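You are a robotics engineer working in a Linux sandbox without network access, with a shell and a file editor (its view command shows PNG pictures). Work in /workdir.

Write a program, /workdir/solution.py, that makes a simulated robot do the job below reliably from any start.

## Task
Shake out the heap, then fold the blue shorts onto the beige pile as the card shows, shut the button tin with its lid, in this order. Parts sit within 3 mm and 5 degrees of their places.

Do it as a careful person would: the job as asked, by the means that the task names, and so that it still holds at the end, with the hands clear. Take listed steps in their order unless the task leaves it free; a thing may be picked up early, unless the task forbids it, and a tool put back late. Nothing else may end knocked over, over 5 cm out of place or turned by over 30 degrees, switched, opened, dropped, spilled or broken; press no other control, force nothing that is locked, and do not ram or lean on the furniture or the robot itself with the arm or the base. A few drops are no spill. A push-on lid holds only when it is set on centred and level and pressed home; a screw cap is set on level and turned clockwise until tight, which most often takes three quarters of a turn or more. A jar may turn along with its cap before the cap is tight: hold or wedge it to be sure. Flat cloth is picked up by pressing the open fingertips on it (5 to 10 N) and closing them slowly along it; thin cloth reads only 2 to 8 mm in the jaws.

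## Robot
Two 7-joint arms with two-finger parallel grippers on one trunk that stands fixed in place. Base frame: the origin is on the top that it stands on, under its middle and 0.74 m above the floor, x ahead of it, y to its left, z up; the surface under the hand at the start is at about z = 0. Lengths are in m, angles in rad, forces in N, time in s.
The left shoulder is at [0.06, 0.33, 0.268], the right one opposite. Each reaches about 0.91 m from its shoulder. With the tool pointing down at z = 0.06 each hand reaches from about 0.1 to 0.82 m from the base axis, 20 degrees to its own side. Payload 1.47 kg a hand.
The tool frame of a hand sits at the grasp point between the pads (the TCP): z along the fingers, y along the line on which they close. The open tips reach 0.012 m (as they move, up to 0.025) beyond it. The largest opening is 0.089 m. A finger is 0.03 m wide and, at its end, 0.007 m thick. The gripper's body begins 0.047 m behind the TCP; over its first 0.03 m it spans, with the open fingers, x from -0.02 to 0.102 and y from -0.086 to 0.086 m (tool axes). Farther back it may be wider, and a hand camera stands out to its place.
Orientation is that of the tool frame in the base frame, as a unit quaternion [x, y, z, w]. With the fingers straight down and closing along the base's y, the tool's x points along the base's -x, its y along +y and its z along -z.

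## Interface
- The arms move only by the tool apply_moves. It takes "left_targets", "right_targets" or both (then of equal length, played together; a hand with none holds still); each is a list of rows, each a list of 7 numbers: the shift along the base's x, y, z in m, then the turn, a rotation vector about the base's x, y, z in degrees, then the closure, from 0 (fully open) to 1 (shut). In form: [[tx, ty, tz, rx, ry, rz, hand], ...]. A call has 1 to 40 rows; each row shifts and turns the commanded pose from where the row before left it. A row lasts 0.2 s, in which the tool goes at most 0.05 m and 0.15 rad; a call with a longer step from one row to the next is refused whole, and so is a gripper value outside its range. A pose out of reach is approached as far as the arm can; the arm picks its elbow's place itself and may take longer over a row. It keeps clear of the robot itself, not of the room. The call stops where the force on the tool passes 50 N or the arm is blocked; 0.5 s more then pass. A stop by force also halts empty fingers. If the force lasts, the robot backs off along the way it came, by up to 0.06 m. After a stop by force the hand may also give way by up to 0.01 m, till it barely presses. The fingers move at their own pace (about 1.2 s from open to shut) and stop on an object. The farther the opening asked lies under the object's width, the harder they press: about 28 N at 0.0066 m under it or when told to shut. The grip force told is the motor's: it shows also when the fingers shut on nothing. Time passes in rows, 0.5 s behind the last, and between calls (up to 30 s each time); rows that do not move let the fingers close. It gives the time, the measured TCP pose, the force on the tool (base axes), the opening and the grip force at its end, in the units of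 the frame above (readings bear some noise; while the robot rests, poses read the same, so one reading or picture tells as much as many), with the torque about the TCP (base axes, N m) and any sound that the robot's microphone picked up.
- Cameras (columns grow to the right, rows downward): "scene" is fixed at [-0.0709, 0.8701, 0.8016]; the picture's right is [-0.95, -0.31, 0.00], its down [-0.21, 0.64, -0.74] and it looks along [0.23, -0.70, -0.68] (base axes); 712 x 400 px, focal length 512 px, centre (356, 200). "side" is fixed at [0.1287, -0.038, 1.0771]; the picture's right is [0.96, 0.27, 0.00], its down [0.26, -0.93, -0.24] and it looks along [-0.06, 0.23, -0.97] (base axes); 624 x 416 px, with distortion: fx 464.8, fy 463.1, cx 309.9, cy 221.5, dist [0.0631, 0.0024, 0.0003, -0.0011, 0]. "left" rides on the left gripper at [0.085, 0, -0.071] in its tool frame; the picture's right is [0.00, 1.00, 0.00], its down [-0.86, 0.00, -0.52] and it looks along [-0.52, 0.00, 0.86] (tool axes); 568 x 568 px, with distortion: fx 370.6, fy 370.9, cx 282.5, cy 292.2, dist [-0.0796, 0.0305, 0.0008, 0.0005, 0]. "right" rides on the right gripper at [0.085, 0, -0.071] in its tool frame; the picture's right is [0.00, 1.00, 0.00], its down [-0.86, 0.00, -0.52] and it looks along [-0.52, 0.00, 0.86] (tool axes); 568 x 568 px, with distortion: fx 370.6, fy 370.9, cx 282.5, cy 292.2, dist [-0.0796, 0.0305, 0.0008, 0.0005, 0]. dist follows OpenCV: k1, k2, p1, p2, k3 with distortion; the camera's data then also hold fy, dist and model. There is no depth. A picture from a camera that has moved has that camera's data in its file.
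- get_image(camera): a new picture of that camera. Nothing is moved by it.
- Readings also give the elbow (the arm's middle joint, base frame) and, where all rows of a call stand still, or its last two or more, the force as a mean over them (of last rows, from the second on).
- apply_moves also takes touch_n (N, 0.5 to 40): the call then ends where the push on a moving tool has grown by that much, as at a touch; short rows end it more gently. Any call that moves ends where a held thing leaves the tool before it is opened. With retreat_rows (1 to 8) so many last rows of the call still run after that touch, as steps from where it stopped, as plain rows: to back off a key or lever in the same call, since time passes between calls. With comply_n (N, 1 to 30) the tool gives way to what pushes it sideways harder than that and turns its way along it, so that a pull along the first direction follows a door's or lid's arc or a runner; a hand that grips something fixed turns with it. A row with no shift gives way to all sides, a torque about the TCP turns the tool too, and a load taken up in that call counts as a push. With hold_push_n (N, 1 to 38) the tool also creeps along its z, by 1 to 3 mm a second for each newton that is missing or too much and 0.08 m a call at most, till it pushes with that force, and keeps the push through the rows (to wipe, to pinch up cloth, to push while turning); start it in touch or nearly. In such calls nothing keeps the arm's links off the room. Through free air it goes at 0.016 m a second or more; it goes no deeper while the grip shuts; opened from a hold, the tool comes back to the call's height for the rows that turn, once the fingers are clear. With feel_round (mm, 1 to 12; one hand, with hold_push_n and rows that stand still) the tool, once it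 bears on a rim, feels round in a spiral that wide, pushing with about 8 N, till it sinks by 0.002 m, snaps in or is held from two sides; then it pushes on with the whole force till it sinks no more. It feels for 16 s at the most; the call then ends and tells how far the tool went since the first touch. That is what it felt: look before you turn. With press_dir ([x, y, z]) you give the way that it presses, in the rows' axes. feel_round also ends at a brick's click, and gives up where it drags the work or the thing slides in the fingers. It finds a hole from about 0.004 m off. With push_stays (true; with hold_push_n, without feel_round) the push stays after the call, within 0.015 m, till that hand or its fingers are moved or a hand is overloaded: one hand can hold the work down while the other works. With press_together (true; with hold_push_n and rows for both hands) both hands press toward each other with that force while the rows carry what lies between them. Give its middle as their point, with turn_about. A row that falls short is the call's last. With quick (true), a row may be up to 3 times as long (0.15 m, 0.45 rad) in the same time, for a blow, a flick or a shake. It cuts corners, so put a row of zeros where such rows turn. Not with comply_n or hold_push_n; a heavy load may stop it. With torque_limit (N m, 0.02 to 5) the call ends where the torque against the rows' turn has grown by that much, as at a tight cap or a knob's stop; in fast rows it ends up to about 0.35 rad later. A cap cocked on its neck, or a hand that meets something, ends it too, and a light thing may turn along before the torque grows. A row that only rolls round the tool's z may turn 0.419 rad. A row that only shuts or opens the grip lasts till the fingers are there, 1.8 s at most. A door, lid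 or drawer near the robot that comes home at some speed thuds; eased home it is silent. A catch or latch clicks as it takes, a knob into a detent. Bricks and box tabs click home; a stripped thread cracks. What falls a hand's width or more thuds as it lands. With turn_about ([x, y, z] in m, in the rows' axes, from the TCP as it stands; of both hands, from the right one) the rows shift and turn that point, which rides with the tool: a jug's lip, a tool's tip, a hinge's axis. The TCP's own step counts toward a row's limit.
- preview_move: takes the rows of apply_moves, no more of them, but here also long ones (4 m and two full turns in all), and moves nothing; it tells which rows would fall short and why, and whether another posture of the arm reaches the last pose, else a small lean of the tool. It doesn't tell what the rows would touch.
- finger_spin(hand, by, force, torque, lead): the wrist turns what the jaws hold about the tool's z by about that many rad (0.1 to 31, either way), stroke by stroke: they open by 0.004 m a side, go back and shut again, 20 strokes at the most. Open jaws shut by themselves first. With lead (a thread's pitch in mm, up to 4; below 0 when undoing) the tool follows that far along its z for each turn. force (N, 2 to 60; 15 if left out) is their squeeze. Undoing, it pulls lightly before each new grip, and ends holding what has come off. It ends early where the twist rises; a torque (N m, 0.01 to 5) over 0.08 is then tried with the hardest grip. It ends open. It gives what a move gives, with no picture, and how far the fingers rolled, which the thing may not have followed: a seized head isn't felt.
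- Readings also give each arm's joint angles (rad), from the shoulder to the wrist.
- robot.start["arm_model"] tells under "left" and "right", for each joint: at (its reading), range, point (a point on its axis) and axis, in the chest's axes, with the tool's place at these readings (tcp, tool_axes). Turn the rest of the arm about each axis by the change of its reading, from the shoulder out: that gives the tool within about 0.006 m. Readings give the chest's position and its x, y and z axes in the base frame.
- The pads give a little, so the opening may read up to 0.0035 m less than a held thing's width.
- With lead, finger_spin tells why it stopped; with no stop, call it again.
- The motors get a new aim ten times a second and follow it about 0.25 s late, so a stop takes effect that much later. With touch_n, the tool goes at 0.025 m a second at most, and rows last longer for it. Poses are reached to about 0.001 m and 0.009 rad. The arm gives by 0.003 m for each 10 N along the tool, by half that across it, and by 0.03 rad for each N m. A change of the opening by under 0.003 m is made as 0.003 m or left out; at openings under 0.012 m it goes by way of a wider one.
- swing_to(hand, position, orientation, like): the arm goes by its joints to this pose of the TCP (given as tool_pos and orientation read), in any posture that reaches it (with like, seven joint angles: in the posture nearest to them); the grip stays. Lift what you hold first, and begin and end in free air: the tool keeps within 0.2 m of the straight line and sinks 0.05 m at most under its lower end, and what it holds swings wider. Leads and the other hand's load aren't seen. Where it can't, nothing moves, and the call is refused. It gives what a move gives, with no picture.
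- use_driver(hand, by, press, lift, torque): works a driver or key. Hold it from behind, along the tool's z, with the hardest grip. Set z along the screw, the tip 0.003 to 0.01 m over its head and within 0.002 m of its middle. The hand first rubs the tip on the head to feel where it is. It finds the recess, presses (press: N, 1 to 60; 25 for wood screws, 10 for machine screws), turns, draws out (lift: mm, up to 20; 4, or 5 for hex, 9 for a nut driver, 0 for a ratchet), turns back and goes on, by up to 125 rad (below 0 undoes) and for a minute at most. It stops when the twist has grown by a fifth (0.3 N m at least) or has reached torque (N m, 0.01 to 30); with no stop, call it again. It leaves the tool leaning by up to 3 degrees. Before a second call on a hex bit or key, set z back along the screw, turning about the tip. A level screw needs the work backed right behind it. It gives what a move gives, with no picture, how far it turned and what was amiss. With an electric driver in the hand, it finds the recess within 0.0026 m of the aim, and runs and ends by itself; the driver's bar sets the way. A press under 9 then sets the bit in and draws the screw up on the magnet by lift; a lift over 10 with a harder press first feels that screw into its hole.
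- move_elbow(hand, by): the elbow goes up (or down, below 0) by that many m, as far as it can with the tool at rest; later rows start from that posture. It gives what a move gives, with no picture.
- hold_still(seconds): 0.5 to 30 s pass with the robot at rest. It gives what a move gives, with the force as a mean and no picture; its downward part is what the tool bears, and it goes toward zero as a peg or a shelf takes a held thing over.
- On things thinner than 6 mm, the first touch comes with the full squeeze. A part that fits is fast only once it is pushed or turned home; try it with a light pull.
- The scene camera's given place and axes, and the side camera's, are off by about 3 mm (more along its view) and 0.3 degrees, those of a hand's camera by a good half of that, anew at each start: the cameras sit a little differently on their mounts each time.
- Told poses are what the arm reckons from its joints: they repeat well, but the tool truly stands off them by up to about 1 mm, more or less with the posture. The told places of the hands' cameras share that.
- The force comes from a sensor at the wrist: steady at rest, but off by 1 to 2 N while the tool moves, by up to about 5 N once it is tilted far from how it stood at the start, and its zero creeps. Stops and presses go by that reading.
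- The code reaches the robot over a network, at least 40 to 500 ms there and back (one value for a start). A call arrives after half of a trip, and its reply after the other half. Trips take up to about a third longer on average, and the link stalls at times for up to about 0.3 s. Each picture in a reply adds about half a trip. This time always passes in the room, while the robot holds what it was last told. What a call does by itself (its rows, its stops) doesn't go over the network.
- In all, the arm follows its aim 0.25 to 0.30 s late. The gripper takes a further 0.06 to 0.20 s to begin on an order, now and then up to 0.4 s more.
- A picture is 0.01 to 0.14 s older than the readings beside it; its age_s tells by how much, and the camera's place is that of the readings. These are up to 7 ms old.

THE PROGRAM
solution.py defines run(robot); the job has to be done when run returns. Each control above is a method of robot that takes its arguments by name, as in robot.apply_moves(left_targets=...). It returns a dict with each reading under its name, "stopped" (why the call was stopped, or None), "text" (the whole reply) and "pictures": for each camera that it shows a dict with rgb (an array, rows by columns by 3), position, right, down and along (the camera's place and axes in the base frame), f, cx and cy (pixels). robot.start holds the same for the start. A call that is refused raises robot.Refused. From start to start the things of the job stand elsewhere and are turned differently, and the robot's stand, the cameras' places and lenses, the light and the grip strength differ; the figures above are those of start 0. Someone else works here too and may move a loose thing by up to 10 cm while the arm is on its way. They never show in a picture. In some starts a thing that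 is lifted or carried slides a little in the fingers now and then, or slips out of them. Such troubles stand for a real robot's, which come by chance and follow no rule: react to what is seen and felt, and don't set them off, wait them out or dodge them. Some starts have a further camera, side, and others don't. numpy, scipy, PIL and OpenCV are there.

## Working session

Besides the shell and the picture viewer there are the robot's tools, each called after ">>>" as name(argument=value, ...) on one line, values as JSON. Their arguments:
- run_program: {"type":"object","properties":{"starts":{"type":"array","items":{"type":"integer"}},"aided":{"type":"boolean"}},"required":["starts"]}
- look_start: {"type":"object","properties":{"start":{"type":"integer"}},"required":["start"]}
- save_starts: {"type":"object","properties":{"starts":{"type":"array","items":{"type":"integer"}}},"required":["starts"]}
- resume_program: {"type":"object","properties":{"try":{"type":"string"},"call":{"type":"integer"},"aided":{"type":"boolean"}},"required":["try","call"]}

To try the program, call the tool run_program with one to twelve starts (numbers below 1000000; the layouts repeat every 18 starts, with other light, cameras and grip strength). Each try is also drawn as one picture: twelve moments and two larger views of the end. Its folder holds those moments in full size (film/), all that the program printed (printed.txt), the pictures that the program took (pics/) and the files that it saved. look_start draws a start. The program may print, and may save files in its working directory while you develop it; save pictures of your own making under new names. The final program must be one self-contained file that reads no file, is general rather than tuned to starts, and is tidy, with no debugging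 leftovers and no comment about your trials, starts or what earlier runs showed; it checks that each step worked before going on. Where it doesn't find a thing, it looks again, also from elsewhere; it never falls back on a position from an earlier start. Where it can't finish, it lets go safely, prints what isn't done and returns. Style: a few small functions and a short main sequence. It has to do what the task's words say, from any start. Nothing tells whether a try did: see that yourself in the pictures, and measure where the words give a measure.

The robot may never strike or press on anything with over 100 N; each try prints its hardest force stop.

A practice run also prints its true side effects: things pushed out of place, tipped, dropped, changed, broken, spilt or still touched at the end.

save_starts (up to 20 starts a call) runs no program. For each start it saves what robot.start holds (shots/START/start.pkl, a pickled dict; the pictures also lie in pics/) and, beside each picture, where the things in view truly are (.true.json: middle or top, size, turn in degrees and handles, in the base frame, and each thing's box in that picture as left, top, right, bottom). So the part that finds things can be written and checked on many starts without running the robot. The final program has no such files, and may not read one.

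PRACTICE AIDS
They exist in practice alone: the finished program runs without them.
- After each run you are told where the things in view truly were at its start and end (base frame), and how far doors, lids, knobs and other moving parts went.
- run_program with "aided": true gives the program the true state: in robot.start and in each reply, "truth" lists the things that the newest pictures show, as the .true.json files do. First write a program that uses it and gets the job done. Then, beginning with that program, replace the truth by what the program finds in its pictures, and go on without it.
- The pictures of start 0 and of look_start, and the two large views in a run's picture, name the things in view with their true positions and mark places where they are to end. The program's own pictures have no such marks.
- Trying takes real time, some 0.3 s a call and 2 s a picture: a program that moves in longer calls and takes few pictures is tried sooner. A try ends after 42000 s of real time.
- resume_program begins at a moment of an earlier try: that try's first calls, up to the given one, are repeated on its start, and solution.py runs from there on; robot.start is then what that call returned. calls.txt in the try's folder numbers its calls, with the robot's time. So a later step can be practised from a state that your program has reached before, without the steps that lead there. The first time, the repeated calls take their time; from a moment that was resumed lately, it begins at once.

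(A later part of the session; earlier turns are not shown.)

```bash
cd /workdir; sed -n 1,420p main.py
```

```text
"""Shakes out the blue shorts, folds them onto the pile and shuts the button tin."""
from collections import namedtuple

import cv2
import numpy as np
from scipy import ndimage
from scipy.spatial.transform import Rotation as Rot

HANDS = ("left", "right")
SIDE = {"left": 1, "right": -1}
OTHER = {"left": "right", "right": "left"}
SHOULDER = {h: np.array([0.06, 0.33 * s, 0.268]) for h, s in SIDE.items()}
FULL = 0.089
TIPS = 0.024
TABLE_EDGE, LAY_Y = 0.485, -0.02
BAND_GRIPS, BAND_LEAN = {"left": 0.16, "right": 0.025}, {"left": 20, "right": 0}
PILE_TOP, BOARD_TOP = 0.04, 0.01
HANG_AT, HANG_TOP = np.array([0.35, 0.05]), 0.84
VIEW_TURNS = (100, 75, 50)

# Outlines as (down from the waist, out from the centre line).
HALF = np.array([[0, 0], [0, 0.185], [0.04, 0.185], [0.15, 0.228], [0.28, 0.258], [0.465, 0.29], [0.465, 0.07], [0.28, 0]])
FOLDED = np.array([[0, 0], [0, 0.19], [0.04, 0.19], [0.075, 0.205], [0.075, 0.30], [0.24, 0.29], [0.27, 0.278], [0.27, 0]])
PILE_BOX = np.array([[-0.003, -0.002], [0.274, 0.308]])
BOARD = np.array([[-0.02, -0.01], [-0.02, 0.335], [0.285, 0.335], [0.285, -0.01]])

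CELL = 0.002
GX, GY = np.meshgrid(np.arange(0.0, 0.62, CELL), np.arange(-0.66, 0.66, CELL), indexing="ij")
GRID = np.stack([GX, GY], -1)

P = dict(lays=[dict(tilt=8, skew=0, hem=0.08, over=0.02)], arc=(0.12, 0.19), redo=False)

# Where and how the fingertips close on lying cloth.
Grip = namedtuple("Grip", "at yaw gap lean", defaults=(np.zeros(2),))
# Round things, with the mix of red, green and blue in which they stand out from what lies round them.
Disc = namedtuple("Disc", "name radius top mix least")
LID, TIN = Disc("lid", 0.0275, 0.025, (-1, 2, 0), 0.75), Disc("tin", 0.024, 0.036, (1, -2, 1), 0.38)
SHUT = LID._replace(top=0.04)


class Trouble(Exception):
    """A step did not work."""


def note(*args, **more):
    pass


# ---------------------------------------------------------------- geometry

def unit(v):
    return np.asarray(v, float) / (np.linalg.norm(v) + 1e-12)


def heading(deg):
    return np.array([np.cos(np.radians(deg)), np.sin(np.radians(deg))])


def bearing(v):
    return np.degrees(np.arctan2(v[1], v[0]))


class Frame:
    """Axes on the table: the first points down the garment from its waist, the second to the left."""

    def __init__(self, origin, angle):
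        self.origin, self.angle = np.asarray(origin, float), angle
        self.axes = np.array([heading(angle), heading(angle + 90)])

    def at(self, down, out):
        return self.origin + np.array([down, out]) @ self.axes

    def local(self, points):
        return (points - self.origin) @ self.axes.T

    def mask(self, outline):
        cells = (self.origin + outline @ self.axes - GRID[0, 0]) / CELL
        return cv2.fillPoly(np.zeros(GX.shape, np.uint8), [np.round(cells[:, ::-1]).astype(np.int32)], 1) > 0


# ---------------------------------------------------------------- arms

def attitude(hand, state):
    """Tool orientation for a state (x, y, z, yaw, lean x, lean y, opening), leaned further if out of reach."""
    upright = Rot.from_euler("z", state[3], degrees=True) * Rot.from_quat([1, 0, 0, 0])
    arm = state[:3] - SHOULDER[hand]

    def leaned(extra):
        lean = np.radians(state[4:6] + extra * unit(arm[:2]))
        return Rot.from_rotvec([lean[1], -lean[0], 0]) * upright

    def span(extra):
        along = leaned(extra).apply([0, 0, 1])
        back = arm - 0.247 * along
        axial = back @ along
        return np.hypot(axial, np.sqrt(max(back @ back - axial ** 2, 0)) - 0.076)

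    extra = 0.0
    while span(extra) > 0.625 and extra < 110:
        extra += 1.0
    while extra <= 0 and span(extra) < 0.135 and extra > -45:
        extra -= 1.0
    return leaned(extra)


class Arms:
    """Both hands, moved along straight lines between states."""

    def __init__(self, robot):
        self.robot, self.now = robot, robot.start
        self.state, self.sent, self.pile = {}, {}, None

    def tcp(self, hand):
        return np.array(self.now[hand + "_tool_pos"], float)

    def width(self, hand):
        return self.now[hand + "_gripper_width"]

    def holds(self, hand):
        return self.state[hand][6] == 0 and self.width(hand) > 0.0005

    def picture(self, camera):
        return self.robot.get_image(camera=camera)["pictures"][camera]

    def sync(self, hand):
        self.state[hand][:3] = self.tcp(hand)
        self.sent[hand] = (self.tcp(hand), Rot.from_quat(self.now[hand + "_orientation"]))

    def swing(self, hand, at, yaw, lean, gap):
        state = np.array([*at, yaw, *lean, gap], float)
        azimuth = np.radians(bearing(state[:2] - SHOULDER[hand][:2])) * -SIDE[hand]
        try:
            self.now = self.robot.swing_to(hand=hand, position=state[:3].tolist(), like=[azimuth, -0.5, 0, 1.8, 0, 1.2, 0],
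                                           orientation=attitude(hand, state).as_quat().tolist())
        except self.robot.Refused:
            return self.move({hand: dict(at=state)}, speed=0.08)
        self.state[hand] = state
        self.sync(hand)

    def goal(self, hand, at=(), z=None, up=0.0, yaw=None, lean=None, gap=None):
        s = self.state[hand].copy()
        s[:len(at)] = at
        for part, value in ((2, z), (3, yaw), (slice(4, 6), lean), (6, gap)):
            if value is not None:
                s[part] = value
        s[2] += up
        return s

    def rows(self, goals, speed, count):
        """Rows that take the hands from their states to these goals together."""
        turn = 0.14 if speed <= 0.05 else 0.3
        while True:
            rows, ends = {h: [] for h in goals}, {}
            for h, goal in goals.items():
                pos, rot = self.sent[h]
                off = (attitude(h, self.state[h]).inv() * rot).as_rotvec()
                for share in np.arange(1, count + 1) / count:
                    s = self.state[h] + (goal - self.state[h]) * share
                    r = attitude(h, s) * Rot.from_rotvec(off * (1 - share))
                    rows[h].append([*(s[:3] - pos), *(r * rot.inv()).as_rotvec(degrees=True), np.clip(1 - s[6] / FULL, 0, 1)])
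                    pos, rot = s[:3], r
                ends[h] = (pos, rot)
            steps = np.concatenate(list(rows.values()))
            over = max(np.linalg.norm(steps[:, :3], axis=1).max() / speed,
                       np.radians(np.linalg.norm(steps[:, 3:6], axis=1).max()) / turn)
            if over <= 1 or count > 200:
                self.state.update(goals)
                self.sent.update(ends)
                return rows
            count = max(count + 1, int(count * min(over, 2)))

    def move(self, *legs, speed=0.045, **options):
        """Each leg maps hands to changes (at, z, up, yaw, lean, gap) and may set speed or rows. True if all was done."""
        hands = [h for h in HANDS if any(h in leg for leg in legs)]
        rows = {h: [] for h in hands}
        for leg in legs:
            goals = {h: self.goal(h, **leg.get(h, {})) for h in hands}
            if leg.get("speed", speed) > 0.05:
                options["quick"] = True
            for h, more in self.rows(goals, leg.get("speed", speed), leg.get("rows", 1)).items():
                rows[h] += more
        for first in range(0, len(rows[hands[0]]), 40):
            targets = {h + "_targets": np.array(rows[h][first:first + 40]).tolist() for h in hands}
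            self.now = self.robot.apply_moves(**targets, **options)
            if self.now["stopped"]:
                break
        short = max(np.linalg.norm(self.tcp(h) - self.sent[h][0]) for h in hands) > 0.008
        note("move", arms=self, hands=hands)
        if short or self.now["stopped"] or "hold_push_n" in options:
            for h in hands:
                self.sync(h)
        return not (short or self.now["stopped"])

    def carry(self, holders, *legs, **options):
        """A move after which these hands must still hold cloth."""
        done = self.move(*legs, **options)
        if not all(self.holds(h) for h in holders):
            raise Trouble("the cloth is not in the fingers")
        return done


def overhead(hand, x, y, height=0.5):
    """Goal at which the hand's camera looks straight down on (x, y)."""
    yaw = bearing(np.array([x, y]) - SHOULDER[hand][:2]) * 0.5
    return dict(at=[*(np.array([x, y]) - 0.036 * heading(yaw)), height - 0.105], yaw=yaw, lean=31 * heading(yaw), gap=FULL)


def sideways(hand, target, back, z, turn=90, lean=40):
    """Goal at which the open hand points in at target from its own side, with its camera underneath."""
    yaw = turn * SIDE[hand]
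    return dict(at=[*(target[:2] + back * heading(yaw)), z], yaw=yaw, lean=-lean * heading(yaw), gap=FULL)


def viewpoint(hand, turn=VIEW_TURNS[0]):
    return sideways(hand, HANG_AT, 0.22, 0.14, turn, 50)


def tips_at(hand, place, z, yaw, lean=(0, 0), **more):
    """Goal that has the ends of the fingers at this place and height."""
    along = attitude(hand, np.array([*place, z + TIPS, yaw, *lean])).apply([0, 0, 1])
    return dict(at=np.array([*place, z]) - TIPS * along, yaw=yaw, lean=lean, **more)


def shake(hands, times, depth=0.09):
    return [{**{h: dict(up=s * depth) for h in hands}, "speed": 0.14} for _ in range(times) for s in (-1, 0, 1, 0)]


# ---------------------------------------------------------------- pictures

def project(pic, points):
    d = np.asarray(points, float) - pic["position"]
    depth = np.maximum(d @ pic["along"], 1e-3)
    x, y = d @ pic["right"] / depth, d @ pic["down"] / depth
    k1, k2, p1, p2, k3 = pic.get("dist", np.zeros(5))
    r = np.minimum(x * x + y * y, 2.0)
    s = 1 + k1 * r + k2 * r * r + k3 * r ** 3
    x, y = x * s + 2 * p1 * x * y + p2 * (r + 2 * x * x), y * s + p1 * (r + 2 * y * y) + 2 * p2 * x * y
    return np.stack([pic["cx"] + pic["f"] * x, pic["cy"] + pic.get("fy", pic["f"]) * y], -1)


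def sample(pic, image, points):
    uv = project(pic, points).astype(np.float32)
    return cv2.remap(image, uv[..., 0], uv[..., 1], cv2.INTER_LINEAR)


def unhidden(pic):
    """Pixels of a hand's picture that its open fingers leave free."""
    rows, cols = np.indices(pic["rgb"].shape[:2])
    x, y = (cols - pic["cx"]) / pic["f"], (rows - pic["cy"]) / pic["f"]
    return (((abs(x) < 0.34) | (y < 0.12)) & (y < 0.68)).astype(np.float32)


def blue(pic, least):
    rgb = cv2.GaussianBlur(pic["rgb"].astype(np.float32), (0, 0), 0.8)
    tint = (rgb[..., 2] - rgb[..., 0]) / (rgb[..., 2] + rgb[..., 0] + 10)
    return ((tint > least) & (rgb.min(2) < 215) & ((tint > 0) | (rgb.max(2) < 150))).astype(np.float32)


def largest(mask):
    labels, count = ndimage.label(mask)
    return labels == 1 + np.argmax(np.bincount(labels.ravel())[1:]) if count else mask


def plane(z):
    return np.dstack([GX, GY, np.broadcast_to(z, GX.shape)])


def find_pile(pic):
    """The pile's frame, with the origin at the right end of its waistband."""
    rgb = cv2.GaussianBlur(sample(pic, pic["rgb"], plane(PILE_TOP)).astype(np.float32), (0, 0), 0.8) + 5
    r, g, b = np.log(rgb).transpose(2, 0, 1)
    olive = (g - r > -0.29) & (g - r < -0.06) & (b - g < -0.27) & (r > 4) & (r < 5.5)
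    core = largest(ndimage.binary_erosion(olive, iterations=15))
    if not core.any():
        return None
    alike = (abs(g - r - np.median((g - r)[core])) < 0.055) & (abs(r - np.median(r[core]) + 0.1) < 0.28)
    mask = ndimage.binary_fill_holes(largest(ndimage.binary_opening(alike, iterations=3)))
    rim = GRID[mask & ~ndimage.binary_erosion(mask)]

    def on_edges(angle):
        reach = Frame([0, 0], angle).local(rim) * [1, -1]
        return np.exp(-((reach - np.percentile(reach, 94, axis=0)) / 0.002) ** 2).sum()

    turned = Frame([0, 0], max(np.arange(-30, 30, 0.25), key=on_edges))
    down, out = turned.local(rim).T
    far, right = np.percentile(down, 94) + CELL / 2, np.percentile(out, 6) - CELL / 2
    if not (0.24 < far - np.percentile(down, 5) < 0.31 and 0.24 < np.percentile(out, 99) - right < 0.36):
        return None
    return Frame(turned.at(far - FOLDED[:, 0].max(), right), turned.angle)


def ground(pile):
    """Height of what cloth would lie on, over the grid."""
    return np.maximum(BOARD_TOP * pile.mask(BOARD), PILE_TOP * pile.mask(FOLDED))


def cloth_map(pics, pile, thickness=0.005):
    """Where the shorts lie; each cell is taken from the nearest camera that sees it."""
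    points = plane(ndimage.gaussian_filter(ground(pile), 5) + thickness)
    cloth, nearest = np.zeros(GX.shape, bool), np.full(GX.shape, np.inf)
    for pic in pics:
        far = np.linalg.norm(GRID - pic["position"][:2], axis=2)
        better = (sample(pic, unhidden(pic), points) > 0.5) & (far < nearest)
        cloth[better], nearest[better] = sample(pic, blue(pic, -0.05), points)[better] > 0.5, far[better]
    cloth &= np.hypot(GX, GY) > 0.09
    return ndimage.binary_fill_holes(largest(ndimage.binary_opening(cloth, iterations=2)))


def lower_edge(pic, empty):
    """Height below which the camera sees no hanging cloth, over the grid; empty is the same view without it."""
    eye = np.asarray(pic["position"])
    bearings = bearing(HANG_AT - eye[:2]) + np.arange(-28, 28, 0.25)
    slopes = np.arange(0.03, -0.5, -0.004)
    rays = np.stack(np.broadcast_arrays(*heading(bearings), slopes[:, None]), -1)
    now, before = (np.log(sample(pic, cv2.GaussianBlur(p["rgb"].astype(np.float32), (0, 0), 1.2), eye + rays) + 8) for p in (pic, empty))
    change = now - before
    change -= np.median(change[-30:], axis=(0, 1))
    cloth = (change[..., 2] - change[..., 0] > 0.3) | (change[..., 0] < -0.65)
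    labels = ndimage.label(ndimage.binary_opening(cloth, iterations=2))[0]
    hanging = (labels > 0) & np.isin(labels, labels[slopes > -0.12]) & (np.bincount(labels.ravel())[labels] > 100)
    edge = np.where(hanging, slopes[:, None], 0.5).min(0)
    towards = (np.degrees(np.arctan2(GY - eye[1], GX - eye[0])) - bearings[0] + 90) % 360 - 90 + bearings[0]
    return eye[2] + np.linalg.norm(GRID - eye[:2], axis=2) * np.interp(towards, bearings, edge, 0.5, 0.5)


def lowest_tip(pics, empties):
    """The lowest end of the hanging cloth, from views round it."""
    bottom = ndimage.gaussian_filter(np.max([lower_edge(*pair) for pair in zip(pics, empties)], axis=0), 1.5)
    bottom[np.linalg.norm(GRID - HANG_AT, axis=2) > 0.15] = 1
    low = np.unravel_index(bottom.argmin(), bottom.shape)
    eye = np.asarray(pics[1]["position"])
    slope = (bottom - eye[2]) / (np.linalg.norm(GRID - eye[:2], axis=2) + 1e-3)
    labels = ndimage.label((slope < slope[low] + 0.025) & (np.linalg.norm(GRID - GRID[low], axis=2) < 0.05))[0]
    lobe = labels == labels[low]
    return np.array([*GRID[lobe].mean(0), np.percentile(bottom[lobe], 25)])


def find_disc(pic, disc, near, reach):
    """Middle of a round thing within reach of a place, by the contrast along its rim."""
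    shade = np.log(cv2.GaussianBlur(pic["rgb"].astype(np.float32), (0, 0), 0.7) + 10) @ np.float32(disc.mix)
    circle = heading(np.arange(0, 360, 5)).T

    def around(place, reach, step):
        steps = np.arange(-reach, reach, step)
        return place + np.stack(np.meshgrid(steps, steps), -1).reshape(-1, 2)

    def contrast(middles, radius, other, enough):
        rim, beside = (sample(pic, shade, np.insert(middles[:, None] + r * circle, 2, disc.top, 2)) for r in (radius, other))
        return np.tanh((rim - beside) / enough).mean(1)

    middles = around(near, reach, 0.0025)
    scores = contrast(middles, disc.radius - 0.0022, disc.radius + 0.0022, 0.15)
    if disc is TIN:
        scores = np.minimum(scores, 2 * contrast(middles, disc.radius - 0.0022, disc.radius / 2, 0.15))
    middles = around(middles[scores.argmax()], 0.004, 0.0002)
    fits = np.max([contrast(middles, r - 0.0008, r + 0.0008, 0.4) for r in disc.radius * np.arange(0.94, 1.09, 0.02)], axis=0)
    note("disc", disc=disc, score=scores.max(), at=middles[fits.argmax()])
    return middles[fits.argmax()] if scores.max() > disc.least else None


def overlap(cloth, frame, outline, upto):
    """Share that the cloth has in common with an outline, on the table and down to upto."""
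    zone = (frame.local(GRID)[..., 0] < upto) & (GX < TABLE_EDGE)
    shape = frame.mask(outline)
    return (cloth & shape & zone).sum() / max(((cloth | shape) & zone).sum(), 1)


def edge_at(points, down, side):
    """How far the cloth reaches to one side at some distance from the waist."""
    row = points[abs(points[:, 0] - down) < 0.015, 1]
    if not len(row):
        raise Trouble("the shorts do not lie as they should")
    return side * np.percentile(side * row, 99)


# ---------------------------------------------------------------- cloth

def locate_pile(arms):
    for x, y, height in ((0.36, -0.36, 0.465), (0.34, -0.28, 0.55), (0.30, -0.40, 0.55)):
        arms.move({"right": overhead("right", x, y, height)}, speed=0.08)
        pile = find_pile(arms.picture("right"))
        if pile:
            return pile
    raise Trouble("the pile is not seen")


def survey(arms, pile, y, thickness=0.005, hands=HANDS):
    """Map of the shorts from the hands, held over the table beside y, or from one hand over it."""
    arms.move({h: overhead(h, 0.32, y + 0.17 * SIDE[h]) if len(hands) > 1 else overhead(h, 0.25, y, 0.56) for h in hands}, speed=0.08)
    cloth = cloth_map([arms.picture(h) for h in hands], pile, thickness)
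    if cloth.sum() * CELL ** 2 < 0.01:
        raise Trouble("the shorts are not seen")
    return cloth


def pinch(arms, pile, grips, thickness=0.006, force=6):
    """Press the open fingertips on the cloth and close them along it."""
    floor = ground(pile)
    under = {h: floor[np.linalg.norm(GRID - g.at, axis=2) < 0.025 + g.gap / 2] for h, g in grips.items()}
    z = {h: under[h].max() + thickness + 0.004 for h in grips}
    sink = max(z[h] - under[h].min() for h in grips)
    over = {h: tips_at(h, g.at, z[h] + 0.07, g.yaw, (g.lean[0], -20 * SIDE[h]), gap=g.gap) for h, g in grips.items()}
    arms.move({**over, "speed": 0.08}, {h: tips_at(h, g.at, z[h], g.yaw, g.lean) for h, g in grips.items()})
    if any(arms.tcp(h)[2] > z[h] + TIPS + 0.015 for h in grips):
        raise Trouble("the hand does not get to the cloth")
    still = {h: {} for h in grips}
    arms.carry(grips, {**still, "rows": int(sink / 0.0032) + 1}, {**{h: dict(gap=0.0) for h in grips}, "rows": 6}, still, hold_push_n=force)


def take_heap(arms, pile):
    """Pinch the shorts at a tip of their outline; tells which hand has them."""
    cloth = survey(arms, pile, 0.03, 0.02)
    points = GRID[cloth & (GX > 0.15) & (GX < TABLE_EDGE - 0.02)]
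    middle = points.mean(0)
    tip = points[np.argmax(np.linalg.norm(points - middle, axis=1))]
    inward = unit(points[np.linalg.norm(points - tip, axis=1) < 0.07].mean(0) - tip)
    spot = tip + 0.025 * inward
    hand = "left" if spot[1] > 0 else "right"
    if np.linalg.norm(spot - SHOULDER[hand][:2]) < 0.22:
        hand = OTHER[hand]
```

```bash
cd /workdir; sed -n 420,760p main.py
```

```text
        hand = OTHER[hand]
    arms.move({OTHER[hand]: overhead(OTHER[hand], 0.36, 0.42 * -SIDE[hand])}, speed=0.08)
    pinch(arms, pile, {hand: Grip(spot, (bearing(inward) + 90) % 180 - 90, 0.055)}, thickness=0.02)
    arms.carry([hand], {hand: dict(up=0.12)})
    return hand


def views(arms, hand, turns):
    pics = []
    for turn in turns:
        if pics:
            arms.move({hand: viewpoint(hand, turn)}, speed=0.08)
        pics.append(arms.picture(hand))
    return pics


def find_lowest(arms, holder, length, yaw):
    """Shake the shorts by one hand, calm them on the table and find their lowest tip above it."""
    free = OTHER[holder]
    level = dict(at=[*HANG_AT, HANG_TOP], yaw=yaw * SIDE[holder], lean=50 * unit(HANG_AT - SHOULDER[holder][:2]))
    arms.carry([holder], {holder: level, free: viewpoint(free), "speed": 0.07}, *shake([holder], 2))
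    empties = views(arms, free, VIEW_TURNS)[::-1]
    arms.carry([holder], {holder: dict(z=length - 0.1), "speed": 0.08}, {"rows": 2}, {holder: dict(z=length + 0.08), "speed": 0.03})
    for _ in range(8):
        bottom = lower_edge(arms.picture(free), empties[0])[abs(np.linalg.norm(GRID - arms.tcp(free)[:2], axis=2) - 0.22) < CELL].min()
        note("hang", arms=arms, holder=holder, bottom=bottom)
        if 0.058 < bottom < 0.105:
            return lowest_tip(views(arms, free, VIEW_TURNS[::-1]), empties)
        step = 0.08 - np.clip(bottom, 0, 0.15)
        arms.carry([holder], {holder: dict(z=np.clip(arms.tcp(holder)[2] + step, 0.25, HANG_TOP)), "speed": 0.03})
    raise Trouble("the hanging shorts are not seen")


def take_lowest(arms, holder, length):
    """Grip the lowest tip with the free hand; tells how far it hung below the other."""
    free = OTHER[holder]
    for yaw in (60, 0, 110, 30):
        tip = find_lowest(arms, holder, length, yaw)
        tip = note("tip", arms=arms, holder=holder, tip=tip) or tip
        length = arms.tcp(holder)[2] - tip[2]

        def jaws(back, z):
            return {**sideways(free, np.array(tip), back, z, 90, 68), "gap": 0.07}

        arms.carry([holder], {holder: dict(z=length + 0.155), free: jaws(0.14, 0.14), "speed": 0.03}, {free: jaws(0.008, 0.135)},
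                   {free: jaws(0.008, 0.174), "speed": 0.025})
        note("before grip", arms=arms, free=free)
        arms.carry([holder], {free: dict(gap=0.0)})
        note("gripped", arms=arms, free=free)
        if arms.holds(free):
            return np.linalg.norm(arms.tcp(holder) - arms.tcp(free))
        arms.move({free: dict(gap=FULL)}, {free: viewpoint(free)})
    raise Trouble("the lowest tip was missed")


def hand_over(arms, giver, length):
    """Bring the lower hand up, and open the other once it is below."""
    taker, apart = OTHER[giver], max(0.22, 0.5 * length)

    def pair(z_giver, z_taker):
        return {h: dict(at=[HANG_AT[0], HANG_AT[1] + SIDE[h] * apart / 2, z], yaw=90 * SIDE[h], lean=[0, -35 * SIDE[h]])
                for h, z in ((giver, z_giver), (taker, z_taker))}

    arms.carry([taker], pair(0.5, 0.5), pair(0.35, 0.35 + 0.6 * length), {giver: dict(gap=FULL)},
               {giver: sideways(giver, HANG_AT, 0.26, 0.3)}, speed=0.07)
    return taker


def lay_open(arms, y, length):
    """Shake the shorts by both hands, swing their lower edge in and draw them out on the table."""

    def pair(x, z, **more):
        return {**{h: dict(at=[x, y + SIDE[h] * 0.43 * length, z], yaw=90 * SIDE[h], lean=[0, 0]) for h in HANDS}, **more}

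    arms.carry(HANDS, pair(0.33, 0.62, speed=0.07), *shake(HANDS, 3))
    note("spread", arms=arms)
    arms.carry(HANDS, pair(0.18, 0.535, rows=4), pair(0.18, 0.495), pair(0.19, 0.455), pair(0.22, 0.42),
               pair(0.38, 0.29), pair(0.54, 0.15), pair(0.595, 0.07), speed=0.05)
    note("laid held", arms=arms)


def open_shorts(cloth):
    """Frame of the shorts if they lie open."""
    points = GRID[cloth]
    right, left = (points[np.argmax(points @ [-1, 0.75 * side])] for side in (-1, 1))
    shorts = Frame((left + right) / 2, bearing(left - right) - 90)
    fit = overlap(cloth, shorts, np.vstack([HALF, HALF[::-1] * [1, -1]]), 0.26)
    good = fit > 0.85 and abs(shorts.angle) < 15
    good = note("open", cloth=cloth, frame=shorts, fit=fit, waist=np.linalg.norm(left - right), good=good) or good
    return shorts if good else None


def shake_out(arms, pile, y, holder):
    """Go from lowest tip to lowest tip until the hands have both outer hem corners and the shorts come to lie open."""
    length, ready = 0.56, False
    for _ in range(12):
        length = take_lowest(arms, holder, length)
        if not (ready and length > 0.6):
            holder, length, ready = hand_over(arms, holder, length), 0.68, True
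            continue
        lay_open(arms, y, length)
        arms.carry(["right"], {"left": dict(gap=FULL)}, {"left": dict(up=0.2), "speed": 0.07})
        cloth = survey(arms, pile, y, hands=["left"])
        shorts = open_shorts(cloth)
        if shorts:
            return shorts, shorts.local(GRID[cloth])
        note("again", arms=arms)
        arms.carry(["right"], {"left": sideways("left", HANG_AT, 0.26, 0.3), "right": dict(at=[0.5, y - 0.2, 0.3])}, speed=0.07)
        holder, length, ready = "right", 0.68, False
    raise Trouble("the shorts do not come open")


def fold_legs(arms, pile, shorts, local):
    """Lay the right half on the left one, by its waist corner and the hem corner that the right hand still holds."""
    right, left = (edge_at(local, 0.025, side) for side in (-1, 1))
    arms.now = arms.robot.move_elbow(hand="right", by=0.1)
    note("move", arms=arms, hands=["right"])
    pinch(arms, pile, {"left": Grip(shorts.at(0.02, right + 0.008), shorts.angle, 0.04)})
    starts = {h: shorts.local(arms.tcp(h)[:2]) for h in HANDS}
    ends = {"left": np.array([0.02, left - 0.03]), "right": np.array([0.41, left + 0.08])}
    ends["right"][0] -= max(shorts.at(*ends["right"])[0] - 0.59, 0)

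    def swept(turn):
        share = (1 - np.cos(np.radians(turn))) / 2
        return {h: dict(at=[*shorts.at(*(starts[h] + share * (ends[h] - starts[h]))),
                            TIPS + 0.02 + PILE_TOP * (1 - turn / 180) + arc * np.sin(np.radians(turn))],
                        lean=[0, -25 * min(turn / 30, 1) * (h == "left")]) for h, arc in zip(HANDS, P["arc"])}

    arms.carry(HANDS, *[swept(turn) for turn in (20, 45, 70, 90, 110, 135, 160, 180)])
    note("leg held", arms=arms)
    arms.move({"left": {}, "rows": 5}, hold_push_n=5, push_stays=True)
    arms.move({"right": dict(gap=FULL)}, {"right": dict(up=0.15), "speed": 0.07})


def waistband(cloth):
    """Frame of the doubled shorts, with the origin at the folded end of their waistband."""
    points = GRID[cloth]
    corner = points[np.argmax(points @ [-1, -1])]
    rough = Frame(corner, 0).local(points)
    downs = np.arange(0.04, 0.19, 0.02)
    slope, offset = np.polyfit(downs, [edge_at(rough, down, -1) for down in downs], 1)
    shorts = Frame(corner + [0, offset], np.degrees(np.arctan(slope)))
    local = shorts.local(points)
    shorts = Frame(shorts.at(np.percentile(local[(local[:, 1] > 0.01) & (local[:, 1] < 0.08), 0], 1), 0), shorts.angle)
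    note("doubled", cloth=cloth, frame=shorts)
    if abs(shorts.angle) > 25:
        raise Trouble("the legs do not lie on each other")
    return shorts


def band_grip(hand, shorts, edge=0.0):
    """Grip across the upper edge of the doubled waistband, at one of its ends."""
    return Grip(shorts.at(edge + 0.013, BAND_GRIPS[hand]), shorts.angle + 90 * SIDE[hand], 0.055, -BAND_LEAN[hand] * shorts.axes[1])


def take_waistband(arms, pile, y):
    """Pinch both ends of the doubled waistband, one hand holding it meanwhile."""
    shorts = waistband(survey(arms, pile, y, hands=["right"]))
    pinch(arms, pile, {"right": band_grip("right", shorts)}, thickness=0.01, force=8)
    edge = shorts.local(arms.tcp("left")[:2])[0] - 0.02
    arms.move({"left": dict(up=0.014)}, {"left": dict(gap=0.04)})
    arms.move({"left": dict(at=arms.tcp("left") + [0, 0.02, 0.012]), "speed": 0.02}, {"left": dict(up=0.06)})
    note("released", arms=arms)
    pinch(arms, pile, {"left": band_grip("left", shorts, edge)}, thickness=0.01, force=8)
    return shorts


def band_pair(frame, z, tilt=0.0, lean=0.0, **more):
    """Goals of both hands that hold the waistband, its middle over the frame's origin and its left end lower."""
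    across, lower = (BAND_GRIPS["left"] - BAND_GRIPS["right"]) / 2 * heading(tilt)
    return {**{h: tips_at(h, frame.at(0, s * across), z - s * lower, frame.angle + 90 * s, -BAND_LEAN[h] * frame.axes[1] - lean * frame.axes[0])
               for h, s in SIDE.items()}, **more}


def fold_onto_pile(arms, pile, shorts, tilt, skew, hem, over):
    """Shake the shorts by the waistband, set their hems on the pile, lay the legs to its far edge and the waist back over them."""
    middle, slant = np.mean(list(BAND_GRIPS.values())), np.tan(np.radians(tilt))

    def above(hanging, down, turn, lean=0.0, out=0.0, tilt=tilt, **more):
        frame = Frame(pile.at(down, middle + hanging * slant + out), pile.angle + turn)
        return band_pair(frame, PILE_TOP + hanging, tilt, lean, **more)

    arms.carry(HANDS, band_pair(Frame(shorts.at(0.1, middle), shorts.angle), 0.22, 0, 15), band_pair(Frame([0.36, -0.1], 0), 0.6, tilt),
               *shake(HANDS, 3, 0.08), speed=0.07)
    note("band hang", arms=arms)
    wide = 0.19 * np.tan(np.radians(skew))
    arms.carry(HANDS, above(0.47, hem, -tilt - skew, out=wide, rows=12), {"rows": 5})
    note("over pile", arms=arms)
    arms.carry(HANDS, above(0.43, hem, -tilt - skew, out=wide), above(0.23, 0.27 + over, -tilt - skew), speed=0.03)
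    note("legs laid", arms=arms)
    arms.carry(HANDS, above(0.2, 0.23, tilt), above(0.08, 0.09, tilt / 2, 30), above(0.022, 0.033, 0, 30, tilt=0, speed=0.02), speed=0.03)
    note("on pile", arms=arms)
    arms.move({h: dict(gap=0.05) for h in HANDS}, above(0.04, 0.02, 0, 30, tilt=0, speed=0.02), above(0.15, 0.08, 0, 15, tilt=0))


def check_fold(arms, pile):
    """Look whether the shorts cover the pile to its edges and stick out nowhere."""
    arms.move({"right": overhead("right", *pile.at(0.15, 0.15), 0.55), "left": overhead("left", 0.36, 0.15)}, speed=0.08)
    pic = arms.picture("right")
    cloth = largest(ndimage.binary_opening(sample(pic, blue(pic, -0.05), plane(PILE_TOP + 0.01)) > 0.5, iterations=2))
    local = pile.local(GRID[cloth]) if cloth.any() else np.zeros((1, 2))
    off = np.array([local.min(0), local.max(0)]) - PILE_BOX
    fit = overlap(cloth, pile, FOLDED, 1)
    note("done", arms=arms, pile=pile, off=off, fit=fit)
    return cloth
    if P["redo"] and (max(abs(off).max(), abs(off[1] - off[0]).max()) > 0.022 or fit < 0.85):
        raise Trouble("the shorts do not lie neatly on the pile")


def regain(arms, pile):
    """Get the shorts into one hand, from wherever they are; tells which."""
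    holders = [h for h in HANDS if arms.holds(h)]
    if len(holders) == 2:
        return hand_over(arms, min(HANDS, key=lambda h: arms.tcp(h)[2]), 0.2)
    arms.move({h: dict(gap=FULL) for h in HANDS if h not in holders}, {h: dict(z=max(arms.tcp(h)[2], 0.25)) for h in HANDS})
    return holders[0] if holders else take_heap(arms, pile)


def fold_shorts(arms):
    pile = arms.pile = arms.pile or locate_pile(arms)
    fold_legs(arms, pile, *shake_out(arms, pile, LAY_Y, regain(arms, pile)))
    finish(arms, pile)


def finish(arms, pile):
    shorts = take_waistband(arms, pile, LAY_Y)
    for n, lay in enumerate(P["lays"]):
        if n:
            shorts = waistband(cloth)
            pinch(arms, pile, {h: band_grip(h, shorts) for h in HANDS}, thickness=0.01, force=8)
        fold_onto_pile(arms, pile, shorts, **lay)
        cloth = check_fold(arms, pile)


# ---------------------------------------------------------------- tin

def look_for(arms, disc, spot, height, yaw, reach):
    """Look down with the left hand, the spot a little ahead of what the fingers may hold."""
    goal = dict(at=[*(spot - 0.07 * heading(yaw)), height - 0.105], yaw=yaw, lean=31 * heading(yaw))
    arms.move({"left": goal}, speed=0.07)
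    return find_disc(arms.picture("left"), disc, spot, reach)


def locate_disc(arms, disc):
    """Middle of a round thing, from two opposite views, in which the camera's errors cancel."""
    for x, y, yaw in ((0.30, 0.40, 70), (0.30, 0.54, -70), (0.36, 0.47, 0)):
        spot = look_for(arms, disc, np.array([x, y]), 0.42, yaw, 0.2)
        if spot is not None:
            first, second = (look_for(arms, disc, spot, 0.25, yaw, 0.05) for yaw in (-80, 100))
            if first is not None and second is not None and np.linalg.norm(first - second) < 0.015:
                return (first + second) / 2
    raise Trouble(f"the {disc.name} is not seen")


def lower_on(arms, spot, start, end):
    """Lower the upright left hand over a spot until it touches."""
    arms.move({"left": dict(at=[*spot, 0.11], yaw=30, lean=[0, 0]), "speed": 0.07}, {"left": dict(z=start)})
    arms.move({"left": dict(z=end)}, touch_n=3)


def feel_top(arms, spot):
    arms.move({"left": dict(z=max(arms.tcp("left")[2], 0.1))}, {"left": dict(gap=0.02)})
    lower_on(arms, spot, 0.085, 0.03)
    return arms.tcp("left")[2] - TIPS


def take_lid(arms):
    lid = locate_disc(arms, LID)
    top = feel_top(arms, lid)
    note("lid top", arms=arms, top=top, at=lid)
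    if top < 0.012:
        raise Trouble("the lid is not where it was seen")
    arms.move({"left": dict(up=0.015)})
    arms.move({"left": dict(gap=0.075)}, {"left": dict(z=top + 0.008)}, {"left": dict(gap=0.0)}, {"left": dict(z=0.12)})
    if abs(arms.width("left") - 2 * LID.radius) > 0.004:
        raise Trouble("the lid is not in the fingers")


def shut_tin(arms):
    if arms.holds("left"):
        let_go(arms)
    take_lid(arms)
    tin = locate_disc(arms, TIN)
    if not arms.holds("left"):
        raise Trouble("the lid has left the fingers")
    lower_on(arms, tin, 0.075, 0.04)
    note("lid set", arms=arms, at=tin)
    if arms.tcp("left")[2] < 0.043:
        raise Trouble("the tin is not under the lid")
    arms.move({"left": dict(gap=0.075)})
    feel_top(arms, tin)
    arms.move({"left": {}, "rows": 5}, hold_push_n=25)
    top = arms.tcp("left")[2] - TIPS
    note("lid pressed", arms=arms, top=top, at=tin)
    arms.move({"left": dict(z=0.12)})
    if abs(top - SHUT.top) > 0.004 or look_for(arms, SHUT, tin, 0.3, 30, 0.008) is None:
        raise Trouble("the lid does not sit on the tin")


# ---------------------------------------------------------------- job

def let_go(arms):
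    """Set down on the free middle of the table whatever the hands hold, and lift them clear."""
    for h in HANDS:
        if arms.holds(h):
            arms.move({h: dict(z=max(arms.tcp(h)[2], 0.2))}, {h: dict(at=[0.33, 0.12 + 0.13 * SIDE[h], 0.2], lean=[0, 0])}, {h: dict(z=0.07)})
            arms.move({h: dict(z=0.025)}, touch_n=3)
        arms.move({h: dict(gap=FULL)}, {h: dict(z=max(arms.tcp(h)[2], 0.25))})


def attempt(arms, step, times, until):
    """Do a step, and again where its checks fail, while there is time; tells what is amiss in the end."""
    for _ in range(times):
        try:
            return step(arms)
        except (Trouble, arms.robot.Refused) as trouble:
            amiss = str(trouble)
            note("trouble", arms=arms, what=trouble)
        if arms.now["time"] > until:
            break
    return amiss


def run(robot):
    arms = Arms(robot)
    arms.swing("right", **overhead("right", 0.36, -0.36, 0.465))
    arms.swing("left", **overhead("left", 0.32, 0.2))
    for step, job, until in ((fold_shorts, "fold the shorts onto the pile", 900), (shut_tin, "shut the tin", 1400)):
        amiss = attempt(arms, step, 8, until)
        let_go(arms)
        if amiss:
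            print(f"Not done: {job} ({amiss}).")
```

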